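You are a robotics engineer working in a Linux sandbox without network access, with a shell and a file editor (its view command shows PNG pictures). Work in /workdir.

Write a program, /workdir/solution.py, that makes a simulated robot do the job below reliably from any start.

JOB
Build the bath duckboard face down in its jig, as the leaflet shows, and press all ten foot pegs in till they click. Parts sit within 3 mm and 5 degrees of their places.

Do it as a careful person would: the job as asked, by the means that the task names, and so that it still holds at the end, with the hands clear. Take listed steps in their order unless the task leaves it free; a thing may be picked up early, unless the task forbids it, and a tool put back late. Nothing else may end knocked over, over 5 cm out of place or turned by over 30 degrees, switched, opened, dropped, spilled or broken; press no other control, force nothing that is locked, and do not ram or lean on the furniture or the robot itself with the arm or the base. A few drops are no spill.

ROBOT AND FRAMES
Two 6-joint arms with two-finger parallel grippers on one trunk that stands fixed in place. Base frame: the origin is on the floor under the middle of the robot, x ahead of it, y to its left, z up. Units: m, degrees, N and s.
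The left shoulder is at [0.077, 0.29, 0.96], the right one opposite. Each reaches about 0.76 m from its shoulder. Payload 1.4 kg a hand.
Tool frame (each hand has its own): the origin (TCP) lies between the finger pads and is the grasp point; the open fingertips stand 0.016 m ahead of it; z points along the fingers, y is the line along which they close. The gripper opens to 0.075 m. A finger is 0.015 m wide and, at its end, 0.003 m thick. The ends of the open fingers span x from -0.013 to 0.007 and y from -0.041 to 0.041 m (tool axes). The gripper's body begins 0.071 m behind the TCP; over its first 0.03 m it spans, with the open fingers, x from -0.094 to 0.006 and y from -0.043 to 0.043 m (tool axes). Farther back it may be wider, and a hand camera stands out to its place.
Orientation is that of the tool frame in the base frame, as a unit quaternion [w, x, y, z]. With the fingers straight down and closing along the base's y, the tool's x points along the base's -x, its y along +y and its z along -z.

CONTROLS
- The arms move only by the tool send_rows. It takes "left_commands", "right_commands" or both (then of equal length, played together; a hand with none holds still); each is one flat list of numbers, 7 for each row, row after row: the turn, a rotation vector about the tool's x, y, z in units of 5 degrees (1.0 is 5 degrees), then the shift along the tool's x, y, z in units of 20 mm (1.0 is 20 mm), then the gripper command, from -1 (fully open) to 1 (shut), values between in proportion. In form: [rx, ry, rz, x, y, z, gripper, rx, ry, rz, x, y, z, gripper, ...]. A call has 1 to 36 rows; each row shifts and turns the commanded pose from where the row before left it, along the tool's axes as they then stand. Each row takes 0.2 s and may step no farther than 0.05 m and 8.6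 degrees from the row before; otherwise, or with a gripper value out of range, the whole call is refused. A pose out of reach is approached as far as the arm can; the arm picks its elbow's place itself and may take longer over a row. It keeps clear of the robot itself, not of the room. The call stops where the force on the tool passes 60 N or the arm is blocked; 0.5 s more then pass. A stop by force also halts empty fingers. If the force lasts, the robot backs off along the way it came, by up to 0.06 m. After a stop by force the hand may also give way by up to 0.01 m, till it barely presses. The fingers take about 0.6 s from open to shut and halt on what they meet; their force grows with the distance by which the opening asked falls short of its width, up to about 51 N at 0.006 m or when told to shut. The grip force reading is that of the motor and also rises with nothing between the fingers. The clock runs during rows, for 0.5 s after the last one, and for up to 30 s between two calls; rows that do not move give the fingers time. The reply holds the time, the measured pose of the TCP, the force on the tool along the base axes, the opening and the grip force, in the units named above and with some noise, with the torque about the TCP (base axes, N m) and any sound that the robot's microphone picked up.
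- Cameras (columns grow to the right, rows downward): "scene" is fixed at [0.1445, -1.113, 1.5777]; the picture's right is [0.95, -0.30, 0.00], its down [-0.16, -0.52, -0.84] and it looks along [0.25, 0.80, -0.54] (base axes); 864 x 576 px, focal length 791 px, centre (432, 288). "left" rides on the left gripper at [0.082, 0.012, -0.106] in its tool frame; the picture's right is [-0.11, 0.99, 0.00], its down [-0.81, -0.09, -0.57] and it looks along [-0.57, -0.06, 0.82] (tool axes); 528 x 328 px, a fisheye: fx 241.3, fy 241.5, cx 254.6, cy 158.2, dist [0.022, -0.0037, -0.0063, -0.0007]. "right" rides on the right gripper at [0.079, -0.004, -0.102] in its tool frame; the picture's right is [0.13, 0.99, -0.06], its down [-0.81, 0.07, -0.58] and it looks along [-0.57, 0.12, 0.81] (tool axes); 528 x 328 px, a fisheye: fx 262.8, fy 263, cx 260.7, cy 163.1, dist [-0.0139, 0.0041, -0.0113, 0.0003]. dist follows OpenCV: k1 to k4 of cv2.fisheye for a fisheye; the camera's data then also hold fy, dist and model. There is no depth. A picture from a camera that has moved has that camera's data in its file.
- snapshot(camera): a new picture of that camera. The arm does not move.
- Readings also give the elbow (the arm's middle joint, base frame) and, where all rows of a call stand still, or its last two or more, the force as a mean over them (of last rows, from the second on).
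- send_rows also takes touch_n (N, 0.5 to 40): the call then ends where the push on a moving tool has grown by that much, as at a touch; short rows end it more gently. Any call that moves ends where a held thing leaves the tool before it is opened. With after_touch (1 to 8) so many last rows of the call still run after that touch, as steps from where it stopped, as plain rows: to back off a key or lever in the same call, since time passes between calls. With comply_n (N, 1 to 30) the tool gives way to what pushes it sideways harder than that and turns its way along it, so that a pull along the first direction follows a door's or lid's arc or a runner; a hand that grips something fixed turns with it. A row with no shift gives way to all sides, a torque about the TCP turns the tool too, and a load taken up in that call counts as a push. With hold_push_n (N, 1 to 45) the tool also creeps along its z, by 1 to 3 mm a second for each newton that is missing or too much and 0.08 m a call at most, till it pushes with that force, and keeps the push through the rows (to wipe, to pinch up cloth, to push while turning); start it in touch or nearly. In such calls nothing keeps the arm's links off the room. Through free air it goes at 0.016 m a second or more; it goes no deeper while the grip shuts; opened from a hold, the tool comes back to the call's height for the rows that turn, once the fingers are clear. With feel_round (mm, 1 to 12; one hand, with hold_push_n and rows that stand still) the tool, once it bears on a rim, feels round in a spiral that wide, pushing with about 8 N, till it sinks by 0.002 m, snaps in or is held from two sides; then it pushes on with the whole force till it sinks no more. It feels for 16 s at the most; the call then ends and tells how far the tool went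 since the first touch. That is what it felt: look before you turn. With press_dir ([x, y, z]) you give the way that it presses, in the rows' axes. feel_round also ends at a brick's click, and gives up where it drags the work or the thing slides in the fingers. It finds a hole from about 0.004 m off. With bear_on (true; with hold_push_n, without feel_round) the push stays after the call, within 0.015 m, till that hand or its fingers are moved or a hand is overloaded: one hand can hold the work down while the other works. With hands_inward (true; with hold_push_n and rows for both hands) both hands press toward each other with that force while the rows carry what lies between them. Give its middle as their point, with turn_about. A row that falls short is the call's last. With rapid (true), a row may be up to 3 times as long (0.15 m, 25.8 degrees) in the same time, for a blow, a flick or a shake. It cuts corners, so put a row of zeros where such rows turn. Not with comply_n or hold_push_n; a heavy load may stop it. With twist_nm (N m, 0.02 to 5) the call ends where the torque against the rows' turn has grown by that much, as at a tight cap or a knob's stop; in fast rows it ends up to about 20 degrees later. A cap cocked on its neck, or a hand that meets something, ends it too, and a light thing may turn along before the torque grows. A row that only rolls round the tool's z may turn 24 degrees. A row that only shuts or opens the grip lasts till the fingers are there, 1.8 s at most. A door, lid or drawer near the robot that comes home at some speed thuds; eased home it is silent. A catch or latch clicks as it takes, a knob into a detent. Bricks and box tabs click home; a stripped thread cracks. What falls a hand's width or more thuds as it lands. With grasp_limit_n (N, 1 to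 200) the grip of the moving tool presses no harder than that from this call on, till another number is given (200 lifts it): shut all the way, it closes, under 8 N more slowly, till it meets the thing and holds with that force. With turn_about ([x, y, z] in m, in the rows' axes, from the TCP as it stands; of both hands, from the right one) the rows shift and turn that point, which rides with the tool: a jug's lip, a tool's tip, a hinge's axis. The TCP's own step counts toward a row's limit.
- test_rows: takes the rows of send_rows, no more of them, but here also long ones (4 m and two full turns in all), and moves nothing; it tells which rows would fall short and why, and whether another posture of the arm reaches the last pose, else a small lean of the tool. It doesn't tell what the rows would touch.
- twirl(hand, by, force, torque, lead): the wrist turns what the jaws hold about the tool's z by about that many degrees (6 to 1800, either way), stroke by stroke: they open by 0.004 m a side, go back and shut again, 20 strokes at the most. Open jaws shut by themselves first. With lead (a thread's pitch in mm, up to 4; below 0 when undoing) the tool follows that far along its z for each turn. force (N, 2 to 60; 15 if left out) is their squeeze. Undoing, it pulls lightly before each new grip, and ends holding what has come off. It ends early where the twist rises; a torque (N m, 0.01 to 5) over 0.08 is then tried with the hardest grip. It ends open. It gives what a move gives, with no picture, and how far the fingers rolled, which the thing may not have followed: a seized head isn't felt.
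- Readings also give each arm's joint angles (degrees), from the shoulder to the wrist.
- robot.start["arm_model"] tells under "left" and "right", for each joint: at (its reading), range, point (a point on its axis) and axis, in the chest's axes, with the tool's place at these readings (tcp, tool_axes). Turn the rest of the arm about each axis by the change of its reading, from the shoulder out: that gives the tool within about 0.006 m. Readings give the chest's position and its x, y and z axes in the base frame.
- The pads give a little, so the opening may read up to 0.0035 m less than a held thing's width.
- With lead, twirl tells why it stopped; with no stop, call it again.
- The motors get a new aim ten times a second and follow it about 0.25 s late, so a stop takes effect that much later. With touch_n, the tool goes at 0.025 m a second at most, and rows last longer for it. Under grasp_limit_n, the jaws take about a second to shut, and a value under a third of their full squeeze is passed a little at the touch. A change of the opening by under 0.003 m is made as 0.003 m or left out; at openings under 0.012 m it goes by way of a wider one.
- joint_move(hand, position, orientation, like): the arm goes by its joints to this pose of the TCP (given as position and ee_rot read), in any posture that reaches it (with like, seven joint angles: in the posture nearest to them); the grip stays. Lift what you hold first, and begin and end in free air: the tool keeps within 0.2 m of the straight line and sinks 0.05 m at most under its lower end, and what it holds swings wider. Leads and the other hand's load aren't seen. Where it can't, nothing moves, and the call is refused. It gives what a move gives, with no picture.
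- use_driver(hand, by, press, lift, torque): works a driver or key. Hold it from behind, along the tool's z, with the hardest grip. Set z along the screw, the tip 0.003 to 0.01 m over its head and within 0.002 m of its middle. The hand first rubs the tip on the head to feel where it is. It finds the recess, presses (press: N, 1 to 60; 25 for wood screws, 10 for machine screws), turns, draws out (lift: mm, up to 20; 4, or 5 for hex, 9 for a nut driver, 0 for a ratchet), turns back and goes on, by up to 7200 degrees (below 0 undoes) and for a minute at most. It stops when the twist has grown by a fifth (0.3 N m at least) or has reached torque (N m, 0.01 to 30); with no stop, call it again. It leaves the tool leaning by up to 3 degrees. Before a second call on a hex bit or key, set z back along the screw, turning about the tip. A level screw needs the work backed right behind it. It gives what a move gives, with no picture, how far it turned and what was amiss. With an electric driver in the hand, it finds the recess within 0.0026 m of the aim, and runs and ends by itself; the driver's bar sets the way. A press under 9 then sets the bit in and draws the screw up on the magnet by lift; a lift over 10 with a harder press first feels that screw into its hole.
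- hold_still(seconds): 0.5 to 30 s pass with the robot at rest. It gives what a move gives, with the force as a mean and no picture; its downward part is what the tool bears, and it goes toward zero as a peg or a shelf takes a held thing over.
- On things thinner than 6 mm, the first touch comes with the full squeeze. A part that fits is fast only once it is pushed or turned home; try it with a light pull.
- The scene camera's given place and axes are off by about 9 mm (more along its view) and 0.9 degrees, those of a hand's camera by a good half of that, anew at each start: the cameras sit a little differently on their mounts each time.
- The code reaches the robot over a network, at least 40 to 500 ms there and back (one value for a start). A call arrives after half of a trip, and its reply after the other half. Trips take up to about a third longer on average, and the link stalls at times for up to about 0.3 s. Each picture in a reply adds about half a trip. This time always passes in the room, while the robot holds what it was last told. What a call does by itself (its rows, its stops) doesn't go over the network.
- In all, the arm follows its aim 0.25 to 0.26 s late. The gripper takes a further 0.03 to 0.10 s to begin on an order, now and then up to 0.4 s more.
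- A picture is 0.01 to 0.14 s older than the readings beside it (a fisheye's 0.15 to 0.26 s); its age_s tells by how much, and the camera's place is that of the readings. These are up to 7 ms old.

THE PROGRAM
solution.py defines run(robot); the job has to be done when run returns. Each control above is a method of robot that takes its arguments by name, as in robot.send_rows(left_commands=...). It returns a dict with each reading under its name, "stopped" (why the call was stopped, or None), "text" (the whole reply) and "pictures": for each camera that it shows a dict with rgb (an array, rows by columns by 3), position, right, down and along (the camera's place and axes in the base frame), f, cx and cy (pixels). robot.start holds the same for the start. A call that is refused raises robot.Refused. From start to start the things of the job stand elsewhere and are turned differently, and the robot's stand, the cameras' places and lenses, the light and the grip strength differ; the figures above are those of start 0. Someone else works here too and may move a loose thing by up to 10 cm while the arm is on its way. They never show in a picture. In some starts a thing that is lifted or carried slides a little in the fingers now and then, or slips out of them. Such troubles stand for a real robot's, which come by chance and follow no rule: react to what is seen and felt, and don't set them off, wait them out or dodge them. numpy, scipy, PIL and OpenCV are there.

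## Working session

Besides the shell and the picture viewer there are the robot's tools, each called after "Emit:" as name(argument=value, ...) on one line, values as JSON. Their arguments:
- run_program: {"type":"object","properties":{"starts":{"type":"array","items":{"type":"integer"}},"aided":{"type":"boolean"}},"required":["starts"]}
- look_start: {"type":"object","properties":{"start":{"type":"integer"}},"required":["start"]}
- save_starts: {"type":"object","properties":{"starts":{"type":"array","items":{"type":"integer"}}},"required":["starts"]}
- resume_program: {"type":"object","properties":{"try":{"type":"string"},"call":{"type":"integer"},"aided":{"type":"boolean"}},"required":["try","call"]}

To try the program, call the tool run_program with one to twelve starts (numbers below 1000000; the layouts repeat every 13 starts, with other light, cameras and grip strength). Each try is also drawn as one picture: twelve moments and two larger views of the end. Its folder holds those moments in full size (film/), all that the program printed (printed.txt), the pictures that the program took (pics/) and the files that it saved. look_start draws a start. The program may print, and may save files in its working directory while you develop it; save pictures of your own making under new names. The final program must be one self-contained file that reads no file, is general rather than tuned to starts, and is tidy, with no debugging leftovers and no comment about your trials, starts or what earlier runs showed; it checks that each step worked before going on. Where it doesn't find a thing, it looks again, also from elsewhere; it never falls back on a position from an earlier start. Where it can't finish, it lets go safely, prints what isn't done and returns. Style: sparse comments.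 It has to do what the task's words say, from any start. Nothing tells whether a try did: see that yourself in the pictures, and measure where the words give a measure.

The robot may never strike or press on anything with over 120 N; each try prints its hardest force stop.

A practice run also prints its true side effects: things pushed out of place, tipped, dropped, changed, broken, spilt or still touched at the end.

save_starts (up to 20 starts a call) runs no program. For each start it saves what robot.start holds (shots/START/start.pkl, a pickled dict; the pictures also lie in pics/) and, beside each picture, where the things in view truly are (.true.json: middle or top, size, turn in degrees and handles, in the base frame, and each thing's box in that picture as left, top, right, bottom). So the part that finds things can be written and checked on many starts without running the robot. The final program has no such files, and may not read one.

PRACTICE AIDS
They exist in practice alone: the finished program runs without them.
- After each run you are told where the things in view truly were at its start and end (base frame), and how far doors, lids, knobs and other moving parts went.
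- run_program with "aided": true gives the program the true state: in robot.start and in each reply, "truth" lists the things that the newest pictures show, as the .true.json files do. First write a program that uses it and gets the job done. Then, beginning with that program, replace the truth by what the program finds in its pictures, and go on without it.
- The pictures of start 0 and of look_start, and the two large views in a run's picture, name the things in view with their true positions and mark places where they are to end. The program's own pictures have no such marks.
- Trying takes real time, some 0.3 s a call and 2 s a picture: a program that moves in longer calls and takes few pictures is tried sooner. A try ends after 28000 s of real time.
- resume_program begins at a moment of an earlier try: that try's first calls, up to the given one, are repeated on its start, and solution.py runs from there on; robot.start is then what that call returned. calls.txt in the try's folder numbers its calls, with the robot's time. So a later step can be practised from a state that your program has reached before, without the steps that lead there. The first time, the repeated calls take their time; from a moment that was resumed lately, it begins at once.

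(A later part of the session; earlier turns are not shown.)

```bash
cd /workdir && cat src/job.py
```

```text
Carry = collections.namedtuple("Carry", "cost grasp rest arm bar")
SLIPPED = [4, 10, 2, 6, 1, 4]
LEAD = np.array([0.03, 0.03, 0.03, 0.005, 0.005, 0.005])


def cost_of(plan):
    return plan[0]


class Builder(Bench):
    """Lays the slats and battens."""

    def bar_shape(self, kind):
        return drilled_shape(self.scale, *((SLAT, SLAT_HOLES) if kind == "slat" else (BATTEN, BATTEN_HOLES)))

    def seats(self, kind):
        s = self.scale
        if kind == "slat":
            return [self.jig.T @ shift(s * np.array([0, k * PITCH, SLAT[2]])) for k in range(-2, 3)]
        top = SLAT[2] + BATTEN[2] - NOTCH
        return [self.jig.T @ pose(about(2, np.pi / 2), s * np.array([k * SPAN, 0, top])) for k in (-1, 1)]

    def seated(self, kind):
        """The bar that lies in each seat, or None."""
        def sits(bar, seat):
            T = inv(seat) @ bar.T
            return norm(T[:2, 3]) < 0.003 and T[2, 3] + 0.1 * abs(T[2, 0]) < 0.0026 and abs(T[1, 0]) < 0.03
        return [next((bar for bar in self.all_of(kind) if sits(bar, seat)), None) for seat in self.seats(kind)]

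    def loose(self, kind):
        return [bar for bar in self.all_of(kind) if bar not in self.seated(kind)]

    def note_bars(self, view):
        for kind, span in (("batten", 4 * PITCH), ("slat", 2 * SPAN)):
            shape = self.bar_shape(kind)
            for height in (0.013,) if view.dist is None else (0.013, 0.035):
                for found in find_bars(view, shape, span * self.scale, self.level + height):
                    bar = Thing(kind, shape, found.T)
                    if view.dist is None and self.in_jig(bar):
                        bar.T[:3, 3] = view.on_level(bar.place, self.seats(kind)[0][2, 3] + 0.006)
                    known = any(norm((other.place - bar.place)[:2]) < 0.05 and abs((inv(other.T) @ bar.T)[1, 3]) < 0.016
                                and abs(other.T[:3, 0] @ bar.T[:3, 0]) > 0.98 for other in self.all_of("slat", "batten"))
                    if found.support > 0.75 and not known and bar.place[0] < 0.72:
                        note("found", kind, bar.place * 1000, yaw_of(bar.T) / DEG, found.support)
                        self.things.append(bar)

    def note_block(self, view):
        found = find_block(view.without(self.jig.lumps()), self.level, self.scale)
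        note("block", found.support, found.count, found.T[:3, 3] * 1000, yaw_of(found.T) / DEG)
        if found.support > 0.7 and found.count > 32:
            T = pose(about(2, wrap(yaw_of(found.T), np.pi)), view.on_level(found.T[:3, 3], self.level + BLOCK[2] * self.scale))
            self.block = Thing("block", drilled_shape(self.scale, BLOCK, []), T)
            self.things.append(self.block)

    def survey(self, kind):
        """Finds the loose bars anew, till one of this kind is among them."""
        self.forget(self.loose("slat") + self.loose("batten"))
        for number, view in enumerate(self.views()):
            if not self.block:
                self.note_block(view)
            self.note_bars(view)
            if len(self.all_of(kind)) >= len(self.seats(kind)) or (number and self.loose(kind)):
                return
        raise Failure(f"no {kind} was found")

    def plan_carry(self, arm, bar, start, seat, rolls):
        """The best way from a pose to a seat: its cost, the tool in the bar's frame and the bar in the seat's."""
        _, half, height = bar.shape.boxes[0, 3:] * [1, 1, 2]
        flip, tilt, along, end, roll = choices([0, np.pi], np.arange(-25, 46, 5) * DEG, np.arange(-0.08, 0.081, 0.01),
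                                               [0, np.pi], np.array(rolls) * DEG)
        grasps = tips_at(tool_axes(flip, tilt), np.outer(along, [1, 0, 0]), -0.011, 0)
        rests = pose(about(0, roll) @ about(2, end), np.c_[0 * roll, -0.7 * height * np.sin(roll),
                                                           half * np.abs(np.sin(roll)) + height * (np.cos(roll) - 1)])
        takes, puts = start @ grasps, seat @ rests @ grasps
        costs = strain(arm, takes) + strain(arm, puts) + (along / 0.04) ** 2 + (tilt / (30 * DEG)) ** 2 + np.abs(roll) / (4 * DEG)
        best, cost = cheapest(costs, lambda some: crowding(self.gap(takes[some], 2 * half + 0.006, [bar], self.level - MAT - 0.002))
                              + crowding(self.gap(puts[some], 2 * half + 0.003, [bar], self.level - MAT - 0.002)))
        return (np.inf, None, None) if best is None else (cost, grasps[best], rests[best])

    def best_carry(self, bar, start, seat, rolls=range(-24, 25, 4)):
        return min((Carry(*self.plan_carry(arm, bar, start, seat, rolls), arm, bar) for arm in self.arms), key=cost_of)

    def lay_bys(self, bar):
        """Free places on the table between the arms."""
        poses = [pose(about(2, yaw * DEG), [x, y, self.level - MAT + 2 * bar.shape.boxes[0, 5]])
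                 for x, y, yaw in itertools.product((0.33, 0.28), (0.0, 0.1, -0.1), (90, 70, 110))]
        balls = np.c_[np.linspace(-0.12, 0.12, 13), np.zeros((13, 2)), np.full(13, 0.035)]
        return [T for T in poses if clearance(T, balls, [thing for thing in self.things if thing is not bar], 0) > 0][:3]

    def take_bar(self, arm, bar, grasp):
        width = 2 * bar.shape.boxes[0, 4]
        arm.opening = max(np.arange(0.018, 0.005, -0.002) + width,
                          key=lambda opening: min(self.gap(bar.T @ grasp, opening, [bar], 0), (opening - width) / 2))
        self.hover(arm, bar, lambda: bar.T @ grasp, [3, 1.5, 2, 5, 5, 4])
        arm.glide(shift(0.016 * UP) @ bar.T @ grasp, bar.T @ grasp)
        note("at grasp", six(inv(bar.T @ grasp) @ arm.T) * U6, "open", arm.opening * 1000)
        arm.grip(0)
        note("closed", arm.width * 1000, width * 1000)
        if not -0.005 < arm.width - width < 0.003:
            raise Failure("the fingers did not close on it")
        arm.held, arm.hold = bar, inv(arm.T) @ bar.T
        arm.rise(0.035)

    def set_down(self, arm, T):
        self.travel(arm, shift(0.035 * UP) @ T @ inv(arm.hold))
        arm.glide(shift(-0.002 * UP) @ T @ inv(arm.hold))
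        arm.held.T = T
        self.let_go(arm, 0.012)

    def seat_bar(self, arm, bar, index, rest):
        def goal(height):
            return shift(height * UP) @ self.seats(bar.kind)[index] @ rest

        def miss():
            self.belief.loosen_jig(0.0003)
            self.see_held(arm, [0.3, 1, 0.3, 1, 0.5, 1], SLIPPED)
            note("miss", six(inv(goal(0)) @ bar.T) * U6)
            return six(inv(goal(0)) @ bar.T)

        self.travel(arm, goal(0.03) @ inv(arm.hold))
        self.see_held(arm, [1.5, 3, 1.5, 2, 2, 2], SLIPPED)
        for _ in range(3):
            for _ in range(3):
                arm.settle(goal(0.011) @ inv(arm.hold))
                error = miss()
                if norm((bar.T - goal(0))[:2, 3]) + 0.1 * abs(error[2]) < 0.002:
                    break
            lead = np.zeros(6)
            for number in range(5):
                arm.glide(goal(-0.005) @ nudge(lead) @ inv(arm.hold), pace=0.002, push=1.0 * (number > 0))
                error = miss()
                if (bar.T - goal(0))[2, 3] + 0.1 * abs(error[1]) < 0.002:
                    break
                lead = np.clip(0.6 * lead - 1.3 * error * [0, 0, 1, 1, 1, 0], -LEAD, LEAD)
            else:
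                continue
            break
        self.let_go(arm)
        view, left = self.look(arm), bar.T
        bar.T = self.seats(bar.kind)[index] @ pose(about(2, yaw_of(rest)), np.zeros(3))
        if not self.refit(view, bar, [1.5, 1, 1, 2, 2, 2]):
            bar.T = left
            raise Failure("it does not lie in its seat")
        note("LEFT", six(inv(self.seats(bar.kind)[index]) @ bar.T @ pose(about(2, yaw_of(rest)), np.zeros(3))) * U6)

    def recover(self, arm):
        """Puts down what the hand still holds, and draws the hand back."""
        with contextlib.suppress(Failure):
            if arm.held and arm.width > 0.003:
                low = np.concatenate(Thing("load", arm.held.shape, arm.T @ arm.hold).lumps())[:, 2].min()
                arm.goal = arm.q
                arm.glide(shift(min(self.level - low, 0) * UP) @ arm.T, fade=False)
        with contextlib.suppress(Failure):
            self.let_go(arm, 0.012)

    def next_carry(self, kind):
        """The carry to do next, and its seat's number or else the pose of a lay-by."""
        seats, bars = self.seats(kind), self.loose(kind)
        empty = [k for k, bar in enumerate(self.seated(kind)) if not bar]
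        index = max(empty, key=lambda k: seats[k][0, 3])
        astray = [bar for bar in bars if self.in_jig(bar)]
        if astray:
            bars = [max(astray, key=lambda bar: bar.place[2])]
            index = min(empty, key=lambda k: norm(seats[k][:3, 3] - bars[0].place))
        options = [(self.best_carry(bar, bar.T, seats[index]), 0, index) for bar in bars]
        if min(carry.cost for carry, _, _ in options) > 4:
            options += [(self.best_carry(bar, bar.T, T, [0]), 3 + self.best_carry(bar, T, seats[index]).cost, T)
                        for bar in bars for T in self.lay_bys(bar)]
        carry, onward, goal = min(options, key=lambda option: option[0].cost + option[1])
        note("plan", kind, index, carry.arm.side, carry.cost, onward, *([] if carry.grasp is None else ["tilt", -np.arcsin(carry.grasp[2, 0]) / DEG, "along", carry.grasp[0, 3], "roll", np.arccos(carry.rest[2, 2]) / DEG]))
        if not np.isfinite(carry.cost + onward):
            raise Failure(f"no {kind} is within reach")
        return carry, goal

    def lay_all(self, kind):
        for _ in range(10 + 3 * len(self.seats(kind))):
            if all(self.seated(kind)):
                return
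            if not self.loose(kind):
                self.survey(kind)
            (_, grasp, rest, arm, bar), goal = self.next_carry(kind)
            try:
                self.take_bar(arm, bar, grasp)
                if isinstance(goal, int):
                    self.seat_bar(arm, bar, goal, rest)
                else:
                    self.set_down(arm, goal @ rest)
            except Failure as trouble:
                note("FAILED", trouble, arm.width * 1000)
                self.recover(arm)
                self.survey(kind)
        raise Failure(f"not every {kind} is seated")
```

```bash
cd /workdir && cat src/pegs.py src/debug.py src/x11.py
```

```text
Hop = collections.namedtuple("Hop", "peg arm grasp opening goal")
GRIPS = 72
TILTS = np.arange(-35, 61, 5) * DEG
LEANS = np.arange(-24, 25, 8) * DEG
Pinch = collections.namedtuple("Pinch", "along low opening lengthwise drawback")
PINCHES = [Pinch(0.0, 0.0, 0.032, False, 0.0),  # round the head
           Pinch(0.015, 0.003, 0.020, False, 1.5),  # round the shank
           Pinch(0.011, 0.001, 0.046, True, 2.0),  # from head to tip
           Pinch(0.0, 0.012, 0.026, True, 2.0)]  # by the head's faces, above the shank


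def level_frame(T):
    """A level frame at a peg's head that turns with a lying peg."""
    return pose(about(2, 0 if stance(T) else np.arctan2(-T[1, 2], -T[0, 2])), apply(T, HEAD))


def peg_grasps(T, scale, cramped):
    """Sets of tool poses round a peg, each with its opening, its costs and the holds that result.

    A hold is the peg's angle in the fingers in steps of 5 degrees, or GRIPS where they close along it.
    """
    frame, tip, way = level_frame(T), -T[:3, 2], stance(T)
    cramped = cramped and not way
    for along, low, opening, lengthwise, drawback in PINCHES if cramped else PINCHES[:1]:
        yaw, tilt, lean, aside = choices(np.arange(0, 360, 10 if way else 15 if cramped else 180) * DEG, TILTS,
                                         [0] if way else LEANS, [0, -0.004, 0.004] if cramped else [0])
        R = frame[:3, :3] @ tool_axes(yaw, tilt, lean)
        local = tip @ R
        skew = np.abs(np.arcsin(np.minimum(np.abs(local[:, 1]), 1)) / DEG - 90 * lengthwise)
        angle = np.arctan2(local[:, 0], local[:, 2]) / DEG
        keep = (skew < 40) & (lengthwise | (np.abs(angle) > 63) | ((skew < 10) & (along == 0)))
        middle = frame[:3, 3] + along * tip + aside[:, None] * frame[:3, 1]
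        poses = tips_at(R, middle, frame[2, 3] + (-0.0035 if way else low - scale * HEAD_R), opening)
        costs = (drawback + (lean / (12 * DEG)) ** 2 + (skew / 20) ** 2 + 50 * np.abs(aside) + 0.3 * (tilt / (30 * DEG) - 0.6) ** 2
                 + (np.maximum(tilt / DEG - (50 if way else 40), 0) / 6) ** 2)
        holds = np.where(lengthwise, GRIPS, np.round(angle / 5).astype(int) % GRIPS)
        yield poses[keep], opening, costs[keep], holds[keep]


class Pegger(Builder):
    """Brings the pegs to their holes and presses them home."""

    def __init__(self, robot):
        super().__init__(robot)
        self.home, self.sweep, self.setbacks = {}, None, 0

    @property
    def tip(self):
        return -PEG_L * self.scale * UP

    def sockets(self):
        return [(bar, hole * self.scale) for bar in self.all_of("batten") if self.in_jig(bar) for hole in BATTEN_HOLES]

    def mouth(self, index):
        bar, hole = self.sockets()[index]
        return apply(bar.T, hole)

    def loose_pegs(self):
        return [peg for peg in self.all_of("peg") if peg not in self.home.values()]

    def note_pegs(self, view, focus=None):
        """Adds the pegs that a view shows; those near its focus count as seen well."""
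        if view.dist is not None:
            self.refit(view, self.block, [0.2, 0.2, 1.5, 3, 3, 0.5])
        shape = PegShape(self.scale)
        for found in find_pegs(view, shape, self.level, self.block, self.all_of("jig", "block", "slat", "batten")):
            if not any(same_peg(view, peg.T, found.T) for peg in self.all_of("peg")):
                peg = Thing("peg", shape, found.T)
                peg.doubt = inv(found.information + inv(covariance([6, 6, 0.1, 4, 4, 4 - 3 * stance(peg.T)])))
                peg.sure = stance(peg.T) > 0 or (focus is not None and norm((peg.place - focus)[:2]) < 0.04)
                note("found peg", "ULD"[1 - stance(peg.T)], apply(peg.T, HEAD) * 1000, -peg.T[:3, 2], found.support, found.count)
                self.things.append(peg)

    def inspect(self, point, distance=0.17):
        """Looks closely at a spot and notes anew what lies there."""
        self.forget([peg for peg in self.loose_pegs() if norm((peg.place - point)[:2]) < 0.03])
        self.note_pegs(self.look_at(self.nearest(point), point, distance), point)

    def peg_views(self):
        for x, y in ((0.04, 0), (0, -0.08), (0.11, 0), (0, 0.08), (-0.08, 0)):
            point = apply(self.block.T, [x, y, 0])
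            with contextlib.suppress(Failure):
                yield self.look_at(self.nearest(point), point, 0.25)

    def survey_pegs(self):
        """Looks round the block for all pegs at first, and later farther afield whenever none is known."""
        if self.sweep is None:
            self.sweep = itertools.chain(self.peg_views(), self.views(), self.peg_views(), self.views())
            for view in self.peg_views():
                self.note_pegs(view)
                if len(self.all_of("peg")) >= len(self.sockets()):
                    break
        while not self.loose_pegs() or not all(peg.sure for peg in self.loose_pegs()):
            if self.loose_pegs():
                self.inspect(apply(next(peg for peg in self.loose_pegs() if not peg.sure).T, 2 * HEAD))
            elif view := next(self.sweep, None):
                self.note_pegs(view)
            else:
                return

    def peg_lay_bys(self):
        """Poses for a lying peg on the free table between the arms."""
        spots = np.c_[(*choices([0.29, 0.26, 0.33], [-0.08, 0.08, 0.0], [self.level - MAT + HEAD_R * self.scale]),)]
        fixed = [thing for thing in self.things if thing.kind != "peg"]
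        room = np.minimum(clearance(shift(spots), np.zeros((1, 4)), fixed, 0), 0.069)
        return [lying(spot, yaw * DEG, self.scale) for spot in spots[np.argsort(-room, kind="stable")[:2]] for yaw in range(0, 360, 15)]

    def posture(self, arm, poses):
        q = arm.motors(poses)
        return strain(arm, poses) + 0.1 * q[..., 4] ** 2 + 0.05 * q[..., 5] ** 2

    def grip_costs(self, arm, T, real):
        """For each hold, the cost of the best hand round a peg at this pose, and that hand's pose and opening."""
        table, best = np.full(GRIPS + 1, np.inf), {}
        floor = min(apply(T, HEAD)[2] - HEAD_R, self.level) - 0.004
        skip = [] if real else self.loose_pegs()
        for poses, opening, costs, holds in peg_grasps(T, self.scale, real):
            costs = costs + self.posture(arm, poses) + real * self.setbacks * np.random.random(GRIPS + 1)[holds]
            able = np.flatnonzero(np.isfinite(costs))
            costs[able] += crowding(self.gap(poses[able], opening, skip, floor) + 0.0015, 0.0055) * 2
            for k in able:
                if costs[k] < table[holds[k]]:
                    table[holds[k]], best[holds[k]] = costs[k], (inv(level_frame(T)) @ poses[k], opening)
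        return table, best

    def next_hop(self):
        """Shares the pegs out among the holes; returns the first carry of the cheapest route, by way of lay-bys or not."""
        pegs, lay_bys = self.loose_pegs(), self.peg_lay_bys()
        empty = [k for k in range(len(self.sockets())) if k not in self.home]
        stations = [peg.T for peg in pegs] + lay_bys + [shift(self.mouth(k) - self.tip - 0.010 * UP) for k in empty]
        first, last = len(pegs), len(pegs) + len(lay_bys)
        grips = [[self.grip_costs(arm, T, k < first) for k, T in enumerate(stations)] for arm in self.arms]
        takes = np.array([[table for table, _ in row] for row in grips])
        puts = takes.copy()
        puts[:, first:last, :GRIPS] = np.min([np.roll(takes[:, first:last, :GRIPS], k, 2) + 0.2 * k * k for k in range(-4, 5)], 0)
        puts[:, :first] = takes[:, last:] = np.inf
        carries = takes[:, :, None] + puts[:, None] + 4
        hops = carries.min((0, 3))
        routes = csgraph.shortest_path(hops)
        totals = np.minimum(routes[:first, last:], 1000)
        source, socket = min(zip(*linear_sum_assignment(totals)), key=lambda pair: totals[pair])
        note("routes", [totals[pair] for pair in zip(*linear_sum_assignment(totals))])
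        if totals[source, socket] == 1000:
            self.forget(pegs)
            raise Failure("no peg is within reach")
        target = (hops[source] + routes[:, last + socket]).argmin()
        side, hold = np.unravel_index(carries[:, source, target].argmin(), (2, GRIPS + 1))
        return Hop(pegs[source], self.arms[side], *grips[side][source][1][hold], (lay_bys + empty)[target - first])

    def see_peg(self, view, peg):
        """Makes sure of a peg's place, unless something stands in the way."""
        others = [thing for thing in self.all_of("jig", "block", "slat", "batten", "peg") if thing is not peg]
        if stance(peg.T) or len(trace(view, peg.shape, peg.T, others)[0]) > 0.7 * len(trace(view, peg.shape, peg.T)[0]) > 18:
            if not self.refit(view, peg, peg.doubt + covariance([2, 2, 0, 1.5, 1.5, 1.5]), 0.55):
                raise Failure("the peg is not where it was")

    def take_peg(self, arm, peg, grasp, opening):
        def over(height):
            return shift(height * UP) @ level_frame(peg.T) @ grasp

        arm.opening = opening
        self.travel(arm, over(0.03))
        self.see_peg(self.look(arm), peg)
        arm.settle(over(0.014 if stance(peg.T) > 0 else 0.02))
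        arm.slide(over(0 if stance(peg.T) > 0 else -0.004))
        note("at grasp", six(inv(over(0)) @ arm.T) * U6, "dz", (arm.T - over(0))[2, 3] * 1000)
        arm.grip(0)
        note("closed", arm.width * 1000)
        if arm.width < 0.002:
            raise Failure("the fingers did not close on the peg")
        local = inv(arm.T) @ peg.T
        lengthwise = arm.width > 0.022 or 0.0058 < arm.width < 0.011
        axis = unit(local[:3, 2] * ([0, 1, 0] if lengthwise else [1, 0, 1]) + [1e-6, 0, 0])
        across = unit(np.cross([0, 1, 0], axis))
        R = np.c_[across, np.cross(axis, across), axis]
        pivot = self.tip / 2 if arm.width > 0.022 else HEAD
        arm.held, arm.hold = peg, pose(R, apply(local, pivot) * [1, 0, 1] - R @ pivot)
        note("hold", apply(arm.hold, HEAD) * 1000, np.arctan2(-arm.hold[0, 2], -arm.hold[2, 2]) / DEG)
        arm.lift(0.036)

    def put_axes(self, arm, T, pivot, leans, floor):
        """The best tool axes that bring the held peg to a pose, leant about a point of it if need be."""
        roll, lean = choices(np.arange(0, 360, 5) * DEG, np.array(leans) * DEG)
        poses = T @ shift(pivot) @ pose(about(2, roll) @ about(1, lean), np.zeros(3)) @ shift(-pivot) @ inv(arm.hold)
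        costs = self.posture(arm, poses) + (lean / (6 * DEG)) ** 2 + (poses[:, 2, 1] / 0.25) ** 2
        best, cost = cheapest(costs, lambda some: crowding(self.gap(poses[some], arm.width + 0.008, [arm.held], floor), 0.004))
        if best is None:
            raise Failure("the peg cannot be put there as it is held")
        note("put", cost, "tilt", -np.arcsin(poses[best, 2, 0]) / DEG, "lean", lean[best] / DEG, "q", arm.motors(poses[best]) / DEG)
        return poses[best]

    def lay_peg(self, arm, T):
        peg, floor = arm.held, self.level - MAT
        tool = self.put_axes(arm, T, HEAD, range(-90, 91, 5), floor - 0.008)
        lowest = min(apply(tool @ arm.hold, self.tip)[2], apply(tool, hand_balls(arm.width)[:, :3])[:, 2].min(), floor)
        tool = shift((floor - lowest) * UP) @ tool
        self.travel(arm, shift(0.02 * UP) @ tool)
        arm.slide(shift(-0.002 * UP) @ tool)
        peg.T, arm.held = arm.T @ arm.hold, None
        note("laid", (arm.T - tool)[:3, 3] * 1000, apply(peg.T, HEAD) * 1000, -peg.T[:3, 2])
        arm.grip(arm.width + 0.004)
        arm.grip(arm.width + 0.006)
        arm.lift(0.03)
        self.inspect(apply(peg.T, 2 * HEAD))

    def insert(self, arm, index):
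        """Sets the held peg's shank into a hole, trying where the hole most likely is after each miss."""
        peg, bar = arm.held, self.sockets()[index][0]

        def plan():
            return self.put_axes(arm, shift(self.mouth(index) - self.tip - 0.010 * UP), self.tip, range(-9, 10, 3), self.level)[:3, :3]

        def over(offset, height):
            return pose(R, self.mouth(index) + axes @ [*offset, height] - R @ apply(arm.hold, self.tip))

        def miss():
            return (apply(arm.T @ arm.hold, self.tip) - self.mouth(index)) @ axes

        R = plan()
        axes = about(2, yaw_of(R) + np.pi)
        self.travel(arm, over((0, 0), 0.03))
        self.belief.loosen_jig(0.0003)
        self.refit(self.see_held(arm, [1, 6, 0.1, 2, 0.5, 2]), bar, [0.2, 0.1, 0.2, 0.5, 0.5, 0.3])
        note("hold", apply(arm.hold, HEAD) * 1000, np.arctan2(-arm.hold[0, 2], -arm.hold[2, 2]) / DEG)
        R = plan()
        axes = about(2, yaw_of(R) + np.pi)
        spots = np.mgrid[-16:17, -8:9].transpose(1, 2, 0) * 0.0005
        chance, drift = 1 / (1 + ((spots / [0.003, 0.0013]) ** 2).sum(2)) ** 2, np.zeros(2)
        for attempt in range(14):
            aim = spots.reshape(-1, 2)[ndimage.gaussian_filter(chance, 2).argmax()]
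            arm.settle(over(aim - drift, 0.007))
            if attempt % 4 == 0:
                self.refit(self.see_held(arm, [0.5, 1.5, 0.1, 0.5, 0.3, 0.5]), bar, [0.1, 0.1, 0.1, 0.5, 0.5, 0.3])
                note("hold", apply(arm.hold, HEAD) * 1000, np.arctan2(-arm.hold[0, 2], -arm.hold[2, 2]) / DEG)
            arm.slide(over(aim - drift, -0.009))
            landed = miss()
            note("try", aim * 1000, drift * 1000, landed * 1000)
            if landed[2] < -0.002:
                arm.slide(over(aim - drift, -0.014))
                note("deeper", miss() * 1000)
                if miss()[2] < -0.006:
                    break
            drift += 0.7 * np.clip(landed[:2] - aim, -0.004, 0.004)
            chance *= 1 - 0.9 * np.exp(-(norm(spots - landed[:2], axis=2) / 0.0015) ** 4)
            arm.goal = arm.q
        else:
            raise Failure("the peg did not go into its hole")
        peg.T, arm.held = shift(self.mouth(index) - self.tip + miss()[2] * UP), None
        arm.grip(0.03)
        arm.lift(0.02)

    def press(self, peg, index):
        """Presses a peg that stands in its hole with the shut fingertips till it clicks."""
        top = self.mouth(index) + HEAD_H * self.scale * UP
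        yaw, tilt = choices(np.arange(0, 360, 10) * DEG, TILTS)
        poses = tips_at(tool_axes(yaw, tilt), top, top[2], 0)
        plans = [(*cheapest(self.posture(arm, poses) + (tilt / (30 * DEG) - 0.4) ** 2 + np.abs(arm.motors(poses) - arm.q).max(1),
                            lambda some: crowding(self.gap(poses[some], 0, [peg]), 0.008)), arm) for arm in self.arms]
        best, _, arm = min(plans, key=lambda plan: plan[1])
        if best is None:
            raise Failure("the peg cannot be reached")
        arm.opening = 0
        self.travel(arm, shift(0.034 * UP) @ poses[best])
        if not self.refit(self.look(arm), peg, [3, 3, 0.1, 1.5, 1.5, 3], 0.5):
            raise Failure("the peg does not stand in its hole")
        note("press", arm.side, "tilt", tilt[best] / DEG, (peg.place - top) * 1000)
        arm.settle(shift((max(peg.place[2] - top[2], 0.008) + 0.007) * UP) @ poses[best])
        arm.slide(poses[best])
        for force in (14, 21, 28, 35, 42, 49):
            clicked = "snap" in arm.bear(force * np.array([0.7, 0.9, 1, 1]))
            note("push", force, (arm.T - poses[best])[:3, 3] * 1000, arm.reply[arm.side + "_force"])
            if clicked:
                self.home[index], peg.T = peg, shift(top)
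                break
        arm.bear(force * np.array([0.6, 0.3, 0.1, 0]))
        arm.lift(0.02)
        if not clicked:
            raise Failure("the peg did not click")

    def press_all(self):
        for _ in range(45):
            if len(self.home) == len(self.sockets()):
                return
            self.survey_pegs()
            if not self.loose_pegs():
                raise Failure("no more pegs were found")
            peg, arm, grasp, opening, goal = self.next_hop()
            note("HOP", "ULD"[1 - stance(peg.T)], peg.place * 1000, arm.side, "tilt", -np.arcsin(grasp[2, 0]) / DEG, "lean", np.arcsin(grasp[2, 1]) / DEG, "open", opening * 1000, goal if isinstance(goal, int) else "lay-by")
            try:
                self.take_peg(arm, peg, grasp, opening)
                if isinstance(goal, int):
                    self.insert(arm, goal)
                    self.press(peg, goal)
                    checkpoint(self, f"peg{len(self.home)}")
                else:
                    self.lay_peg(arm, goal)
            except Failure as trouble:
                note("FAILED", trouble, arm.width * 1000)
                raise


import pickle, time, traceback, os
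U6 = np.array([1 / DEG] * 3 + [1e3] * 3)
KEPT, CALLS, PENDING = [], [0], []
def fmt(x):
    if isinstance(x, (float, np.floating)): return f'{x:.2f}'
    if isinstance(x, (np.ndarray, list, tuple)) and np.asarray(x).dtype.kind in 'fib': return '[' + ' '.join(f'{v:.1f}' if abs(v) >= 1 else f'{v:.2f}' for v in np.ravel(x)) + ']'
    return str(x)
NOTES = open('notes.txt', 'w') if 'runs' in os.getcwd() or not os.path.exists('dev.py') else None
def note(*a):
    print(f'c{CALLS[0]} p{len(KEPT) + len(PENDING) - 1}', *map(fmt, a), file=NOTES, flush=True)
def flush():
    for bench, view in PENDING:
        v = copy.copy(view); v.rgb = np.uint8(v.rgb + .5); v.usable = np.packbits(v.usable > .5)
        KEPT.append((v, [(t.kind, t.T.copy()) for t in bench.things if t.kind != 'furniture'], bench.scale, bench.level, {a.side: (a.T, a.width) for a in bench.arms}))
    PENDING.clear()
def keep(bench, view):
    flush(); PENDING.append((bench, view))
class Spy:
    def __init__(s, robot): s.r = robot; s.start = robot.start; s.Refused = robot.Refused
    def __getattr__(s, name):
        def call(**kw):
            flush(); CALLS[0] += 1
            reply = getattr(s.r, name)(**kw)
            for line in reply.get('text', '').split('\n'):
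                if name != 'snapshot' and not line.startswith(('clock', 'left', 'right', 'chest')): note('SAID', line)
            return reply
        return call
def checkpoint(bench, name):
    robot = bench.robot; bench.robot = None
    for a in bench.arms: a.robot = None
    pickle.dump(flat(bench), open(f'{name}.pkl', 'wb')); note('CHECKPOINT', name)
    bench.robot = robot
    for a in bench.arms: a.robot = robot
def flat(x, seen=None):
    seen = {} if seen is None else seen
    if id(x) in seen: return seen[id(x)]
    if type(x).__name__ in globals() and hasattr(x, '__dict__'):
        d = seen[id(x)] = {'__class__': type(x).__name__}; d.update({k: flat(v, seen) for k, v in vars(x).items()}); return d
    if isinstance(x, dict): return {k: flat(v, seen) for k, v in x.items()}
    if isinstance(x, (list, tuple)): return [flat(v, seen) for v in x]
    return x
def unflat(x, seen=None):
    seen = {} if seen is None else seen
    if id(x) in seen: return seen[id(x)]
    if isinstance(x, dict) and '__class__' in x:
        o = seen[id(x)] = object.__new__(globals()[x['__class__']]); vars(o).update({k: unflat(v, seen) for k, v in x.items() if k != '__class__'}); return o
    if isinstance(x, dict): return {k: unflat(v, seen) for k, v in x.items()}
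    if isinstance(x, list): return [unflat(v, seen) for v in x]
    return x
def restore(robot, path):
    bench = unflat(pickle.load(open(path, 'rb'))); bench.robot = robot
    for a in bench.arms: a.robot = robot
    return bench
def run(robot, inner=globals().get('run')):
    t0 = time.time(); c0 = time.process_time()
    try: inner(Spy(robot))
    except Exception: note(traceback.format_exc()); print(traceback.format_exc()[-500:])
    finally:
        flush(); pickle.dump(flat(KEPT), open('kept.pkl', 'wb')); note('real', time.time() - t0, 'cpu', time.process_time() - c0)
def run(robot):
    job = restore(robot, '/workdir/runs/014_start6/batten.pkl')
    job.__class__ = Pegger
    job.home, job.sweep, job.setbacks = {}, None, 0
    job.survey_pegs()
    up = [p for p in job.loose_pegs() if stance(p.T)]
    loose = job.loose_pegs
    job.loose_pegs = lambda: [p for p in loose() if p not in up[1:]]
    job.sweep = iter([])
    global checkpoint
    checkpoint = lambda *a: 0
    job.press_all()
```

```bash
cd /workdir && cat src/fit.py src/find.py
```

```text
Fit = collections.namedtuple("Fit", "T step information support count")


def trace(view, shape, T, others=()):
    """The edge samples that a view should show: points, pixels, outward normals and kinds."""
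    eye = view.T[:3, 3]
    point, tangent, outward, kind = shape.outline(apply(inv(T), eye))
    uv, ahead, beside = view.project(apply(T, np.stack([point, point + 1e-4 * tangent, point + 1e-4 * outward])))
    normal = unit(ahead - uv + 1e-12)[:, ::-1] * [1, -1]
    normal *= np.sign((normal * (beside - uv)).sum(1))[:, None]
    keep = sample(view.usable, uv) > 0.99
    for other in others:
        if keep.any():
            back = inv(other.T)
            keep[keep] = ~other.shape.hides(apply(back, eye), apply(back @ T, point[keep]), [0.0005, 0.0005, -0.001])
    return point[keep], uv[keep], normal[keep], kind[keep]


def edge_offsets(view, uv, normal, kind, reach):
    """How far along each normal the picture has an edge of that kind, and whether it has one."""
    steps = np.arange(-reach - 1, reach + 1.01, 0.5)
    line = uv[:, None] + normal[:, None] * steps[:, None]
    profile = sample(view.rgb, line)
    slope, steps = profile[:, 2:] - profile[:, :-2], steps[2:-2]
    slope = np.where(kind[:, None] == ANY, np.sqrt((slope ** 2).mean(2)), kind[:, None] * slope.mean(2))
    before, here, after = slope[:, :-2], slope[:, 1:-1], slope[:, 2:]
    peak = (here >= after) & (here > before) & (here > view.faintest) & (sample(view.usable, line[:, 2:-2]) > 0.5)
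    best = np.arange(len(uv)), (peak * here * np.exp(-(steps / reach) ** 2)).argmax(1)
    curve = np.minimum(before[best] - 2 * here[best] + after[best], -1e-6)
    return (steps[best[1]] + 0.25 * (before[best] - after[best]) / curve) * peak[best], peak[best]


def covariance(spread):
    spread = np.asarray(spread, float)
    return spread if spread.ndim == 2 else np.diag((spread * ([DEG] * 3 + [0.001] * 3)) ** 2)


def fit(view, shape, T, spread, others=(), reaches=(5, 4, 3, 2, 2), step=np.zeros(6)):
    """Moves a shape onto its edges in a view; spread is the doubt about T (degrees and mm, own axes)."""
    prior = inv(covariance(spread))
    for reach in reaches:
        point, uv, normal, kind = trace(view, shape, T @ nudge(step), others)
        if len(point) < 8:
            return Fit(T, np.zeros(6), np.zeros((6, 6)), 0.0, 0)
        offset, found = edge_offsets(view, uv, normal, kind, reach)
        turned = point @ rot(step[:3]).T
        moved = view.project(apply(T, turned + step[3:] + 1e-5 * np.eye(3)[:, None]))
        slope = ((moved - uv) * normal).sum(2).T / 1e-5
        J, change = np.c_[np.cross(turned, slope), slope], np.zeros(6)
        for width in (0.6, 0.4, 0.25, 0.25):
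            weight = found / (1 + ((offset - J @ change) / (width * reach)) ** 2) ** 2 / 0.7 ** 2
            information = (J.T * weight) @ J
            change = np.linalg.solve(information + prior, (J.T * weight) @ offset - prior @ step)
        step = step + change
    agree = found & (np.abs(offset - J @ change) < 0.9)
    return Fit(T @ nudge(step), step, information, agree.mean(), int(agree.sum()))


def search(view, shape, T, spread, others=(), count=1500):
    """Like fit, for a pose that may be many pixels off."""
    soft = cv2.GaussianBlur(np.log(view.rgb.mean(2) + 10), (0, 0), 1.8)
    slope = np.dstack([cv2.Sobel(soft, cv2.CV_32F, 1, 0), cv2.Sobel(soft, cv2.CV_32F, 0, 1)])
    slope *= (view.usable / (norm(slope, axis=2) + 0.4))[..., None]
    point, _, normal, kind = trace(view, shape, T, others)
    if len(point) < 8:
        return fit(view, shape, T, spread, others)
    rng = np.random.default_rng(0)
    some = rng.permutation(len(point))[:120]
    root = np.linalg.cholesky(covariance(spread))

    def scores(steps):
        moved = point[some] @ Rotation.from_rotvec(-steps[:, :3]).as_matrix() + steps[:, None, 3:]
        match = (sample(slope, view.project(apply(T, moved))) * normal[some]).sum(2)
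        return np.where(kind[some] == ANY, np.abs(match), kind[some] * match).mean(1)

    steps = 1.2 * rng.normal(size=(count, 6)) @ root.T
    fits = [fit(view, shape, T, spread, others)]
    for step in steps[np.argsort(-scores(steps))[:4]]:
        for shrink in (0.3, 0.15):
            near = step + shrink * np.r_[np.zeros((1, 6)), rng.normal(size=(150, 6))] @ root.T
            step = near[scores(near).argmax()]
        fits.append(fit(view, shape, T, spread, others, step=step))
    return max(fits, key=lambda found: found.count * found.support)


def from_above(view, z, cell):
    """The work area redrawn from above: its points, colours and where the view shows it."""
    points = np.stack(np.meshgrid(np.arange(0.15, 0.85, cell), np.arange(-0.65, 0.8, cell), [z], indexing="ij"), -1)[:, :, 0]
    uv = view.project(points)
    return points, sample(view.rgb, uv), sample(view.usable, uv) > 0.99


def peaks(score, size, floor):
    cells = np.argwhere((score == ndimage.maximum_filter(score, size)) & (score > floor))
    return tuple(cells[np.argsort(-score[tuple(cells.T)])].T)


def darkness(rgb, shown, size):
    """By what share each cell is darker than what lies round it."""
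    grey = rgb[..., :2].mean(2) + 10
    ground = cv2.morphologyEx(grey, cv2.MORPH_CLOSE, cv2.getStructuringElement(cv2.MORPH_ELLIPSE, (size, size)))
    return (1 - grey / ground) * shown


def match_marks(view, z, dark, clear, period, keep=4):
    """Poses at which the dark points fall on dark marks and the clear points do not."""
    cell = 0.003
    points, rgb, shown = from_above(view, z, cell)
    marks = cv2.GaussianBlur(np.minimum(darkness(rgb, shown, 9), 0.4), (0, 0), 0.8)
    found = []
    for yaw in np.arange(0, period, 2.5 * DEG):
        kernel = np.zeros((121, 121), np.float32)
        for spots, weight in ((dark, 1), (clear, -1)):
            np.add.at(kernel, tuple(np.int32(np.round(spots @ about(2, yaw).T / cell + 60)).T[:2]), weight / len(spots))
        score = cv2.filter2D(marks, -1, kernel, borderType=cv2.BORDER_CONSTANT)
        best = np.unravel_index(score.argmax(), score.shape)
        found.append((score[best], pose(about(2, yaw), points[best])))
    return [T for _, T in sorted(found, key=lambda entry: -entry[0])[:keep]]


def find_jig(view, level, scale):
    fits = []
    for size in (scale - 0.02, scale + 0.02):
        shape = jig_shape(size)
        grid = np.mgrid[-0.128:0.129:0.004, -0.112:0.113:0.004, 0.003:0.004].reshape(3, -1).T * size
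        gap = (np.abs(grid[:, None] - shape.boxes[1:, :3]) - shape.boxes[1:, 3:]).max(2).min(1)
        for T in match_marks(view, level + PLATE * size, grid[gap < 0], grid[(gap > 0.005) & (gap < 0.03)], np.pi, 2):
            fits.append(search(view, shape, T, [1.5, 1.5, 2, 6, 6, 6], count=500))
    return max(fits, key=lambda found: found.count * found.support)


def find_block(view, level, scale):
    shape, holes = drilled_shape(scale, BLOCK, []), BLOCK_HOLES * scale
    between = (holes[:, None] + 0.018 * np.array([heading(k * np.pi / 4) for k in range(8)])).reshape(-1, 3)
    fits = [search(view, shape, T @ shift([step, 0, 0]), [0.7, 0.7, 3, 5, 5, 4], count=300)
            for T in match_marks(view, level + BLOCK[2], holes, between, 2 * np.pi, 6) for step in (-0.046, 0, 0.046)]
    return max(fits, key=lambda found: found.count * found.support)


def dark_spots(view, z):
    """Where a view has small round marks that may be holes."""
    points, rgb, shown = from_above(view, z, 0.0015)
    grey = cv2.GaussianBlur(rgb[..., 0], (0, 0), 1.0) + 10
    ring = cv2.circle(np.zeros((13, 13), np.uint8), (6, 6), 5, 1)
    score = (1 - grey / cv2.erode(grey, ring)) * cv2.erode(np.uint8(shown), ring)
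    return points[peaks(score, 7, 0.15)][:80]


def find_bars(view, shape, span, z):
    """Poses of all slats or battens in a view, from pairs of holes that lie span apart."""
    fits = []
    spots = dark_spots(view, z)
    for a, b in itertools.combinations(spots, 2):
        if abs(norm(b - a) / span - 1) < 0.07:
            T = pose(about(2, np.arctan2(*(b - a)[1::-1])), (a + b) / 2)
            found = fit(view, shape, T, [3, 1.5, 1.5, 4, 4, 5], reaches=(3, 2, 2))
            if found.support > 0.6 and found.count > 0.4 * len(shape.rows):
                fits.append(found)
    kept = []
    for found in sorted(fits, key=lambda found: -found.count):
        axis = apply(found.T, np.linspace(-0.1, 0.1, 21)[:, None] * [1, 0, 0])
        if all(shape.distance(apply(inv(other.T), axis) * [1, 1, 0]).min() > 0.004 for other in kept):
            kept.append(found)
    return kept


def round_heads(view, z):
    """Where a view has dark round things of the size of a peg's head."""
    cell = 0.0015
    points, rgb, shown = from_above(view, z, cell)
    green = cv2.GaussianBlur(np.log(rgb[..., 1] + 10), (0, 0), 1.0)
    slope = np.array(np.gradient(green))
    slope *= shown / (norm(slope, axis=0) + 0.015)
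    outward = np.mgrid[-8:9, -8:9] * cell
    radius = norm(outward, axis=0) + 1e-9
    ring = np.exp(-((radius - HEAD_R) / 0.0012) ** 2)
    score = sum(cv2.filter2D(part, -1, axis / radius * ring / ring.sum()) for part, axis in zip(slope, outward))
    return points[peaks(score * shown, 7, 0.45)][:60]


def pale_shanks(view, z):
    """Middles and directions of short pale bars with something dark at an end."""
    cell = 0.0015
    points, rgb, shown = from_above(view, z, cell)
    blue, grey = (cv2.GaussianBlur(np.log(channel + 10), (0, 0), 0.8) for channel in (rgb[..., 2], rgb.mean(2)))
    cells = np.argwhere(cv2.morphologyEx(blue, cv2.MORPH_TOPHAT, np.ones((7, 7), np.uint8)) * shown > 0.15)[:20000]
    score, yaws = np.zeros(shown.shape), np.zeros(shown.shape)
    for yaw in np.arange(36 * bool(len(cells))) * 10 * DEG:
        def at(image, spots):
            offsets = np.array(spots) * 0.001 / cell @ about(2, yaw)[:2, :2].T
            return sample(image, (cells + offsets[:, None])[..., ::-1])
        along = [(-6, 0), (0, 0), (6, 0)]
        beside = np.sort(at(blue, [(-4, 7), (5, 7), (-4, -7), (5, -7), (16, 0)]), 0)[-3:].mean(0)
        head = at(grey, [(-15, 0), (-15, 4), (-15, -4)]).mean(0)
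        here = np.minimum(at(blue, along).min(0) - beside, at(grey, along).min(0) - head - 0.2)
        better = here > score[tuple(cells.T)]
        score[tuple(cells[better].T)], yaws[tuple(cells[better].T)] = here[better], yaw
    best = peaks(score, 9, 0.15)
    return list(zip(points[best], yaws[best]))[:60]


def resting(view, point, height, things, floor):
    """Where the sight line through a point is that high over the floor, or over a top that it meets."""
    spots = [(view.on_level(point, thing.place[2] + height), thing) for thing in things if thing.kind != "peg"]
    return [view.on_level(point, floor + height)] + [
        spot for spot, thing in spots if thing.shape.distance(apply(inv(thing.T), spot - height * UP)) < 0.003]


def lying(head, yaw, scale):
    """Pose of a peg on its side, with its head at a point and its tip toward a heading."""
    return pose(about(2, yaw) @ about(1, -np.pi / 2), head - scale * HEAD_H / 2 * heading(yaw))


def stance(T):
    """1 for an upright peg, 0 for a lying one and -1 for one on its head."""
    return int(T[2, 2] / 0.8)


def peg_merit(view, shape, found, things):
    """How well a fitted peg shows: its edges, an evenly dark head and a pale shank."""
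    eye = view.T[:3, 3]

    def shades(points):
        hidden = [thing.shape.hides(apply(inv(thing.T), eye), apply(inv(thing.T), points), 0.0005) for thing in things]
        uv = view.project(points)
        return np.log(sample(view.rgb, uv)[(sample(view.usable, uv) > 0.99) & ~np.any(hidden, 0)].mean(1) + 10)

    if found.count < 18:
        return 0.0
    middle, way = apply(found.T, HEAD), stance(found.T)
    across = unit(np.cross(middle - eye, view.T[:3, 0]))
    circle = about(2, np.arange(12) * 30 * DEG)[:, :2, 0] @ [across, np.cross(unit(middle - eye), across)]
    head = shades(middle + np.r_[0.0055 * circle, 0.003 * circle])
    ground = shades(middle + 0.0125 * circle + 0.02 * unit(eye - middle))
    shank = shades(apply(found.T, np.outer([-0.028, -0.024, -0.02], UP) * shape.scale))
    if len(head) < 12 or len(ground) < 5:
        return 0.0
    dark = np.percentile(head, 85 if way >= 0 else 35)
    pale = 1.0 if way > 0 else np.median(shank) - dark if len(shank) else 0.0
    contrast = np.percentile(ground, 80) - dark + 0.3 * (way == 0)
    return found.support * min(pale / 0.45, contrast / 0.35, 1) - 0.1 * (way < 0)


def find_pegs(view, shape, level, block, things):
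    """Fits of the pegs that stand at the block, lie about or stand on their heads."""
    s, guesses = shape.scale, []
    for point, yaw in pale_shanks(view, level + 0.008):
        for middle, way in itertools.product(resting(view, point, s * HEAD_R, things, level - MAT / 3), (yaw, yaw + np.pi)):
            guesses.append((lying(middle - 0.016 * s * heading(way), way, s), [8, 6, 0.1, 3, 3, 3]))
    for top in round_heads(view, level + 0.004 + s * (PEG_L - HEAD_H / 2)) - s * HEAD:
        if block.shape.distance(apply(inv(block.T), top) * [1, 1, 0]) < 0.008:
            guesses.append((shift(top), [2, 2, 0.1, 3, 3, 1]))
    for point in round_heads(view, level + 0.01):
        for middle in resting(view, point, s * HEAD_H / 2, things, level - MAT / 3):
            guesses.append((pose(about(0, np.pi), middle + s * HEAD), [2, 2, 0.1, 3, 3, 3]))
    rated, kept = [], []
    for T, spread in guesses:
        near = [thing for thing in things if thing.kind != "peg" and thing.shape.distance(apply(inv(thing.T), T[:3, 3])) < 0.08]
        found = fit(view, shape, T, spread, near, (4, 3, 2))
        if peg_merit(view, shape, found, near) > 0.4:
            found = search(view, shape, T, spread, near, 200)
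            rated.append((peg_merit(view, shape, found, near), found))
    for merit, found in sorted(rated, key=lambda entry: -entry[0] ** 2 * entry[1].count):
        if merit > 0.72 and not any(same_peg(view, found.T, other.T) for other in kept):
            kept.append(found._replace(support=merit))
    return kept


def same_peg(view, first, second):
    """Whether two poses of a peg cover each other in a view."""
    a, b = (view.on_level(apply(T, [HEAD] if stance(T) else [HEAD, 4 * HEAD]), first[2, 3]) for T in (first, second))
    return norm(a[0] - b[0]) < 0.012 or norm(a[:, None] - b, axis=2).min() < 0.005
```

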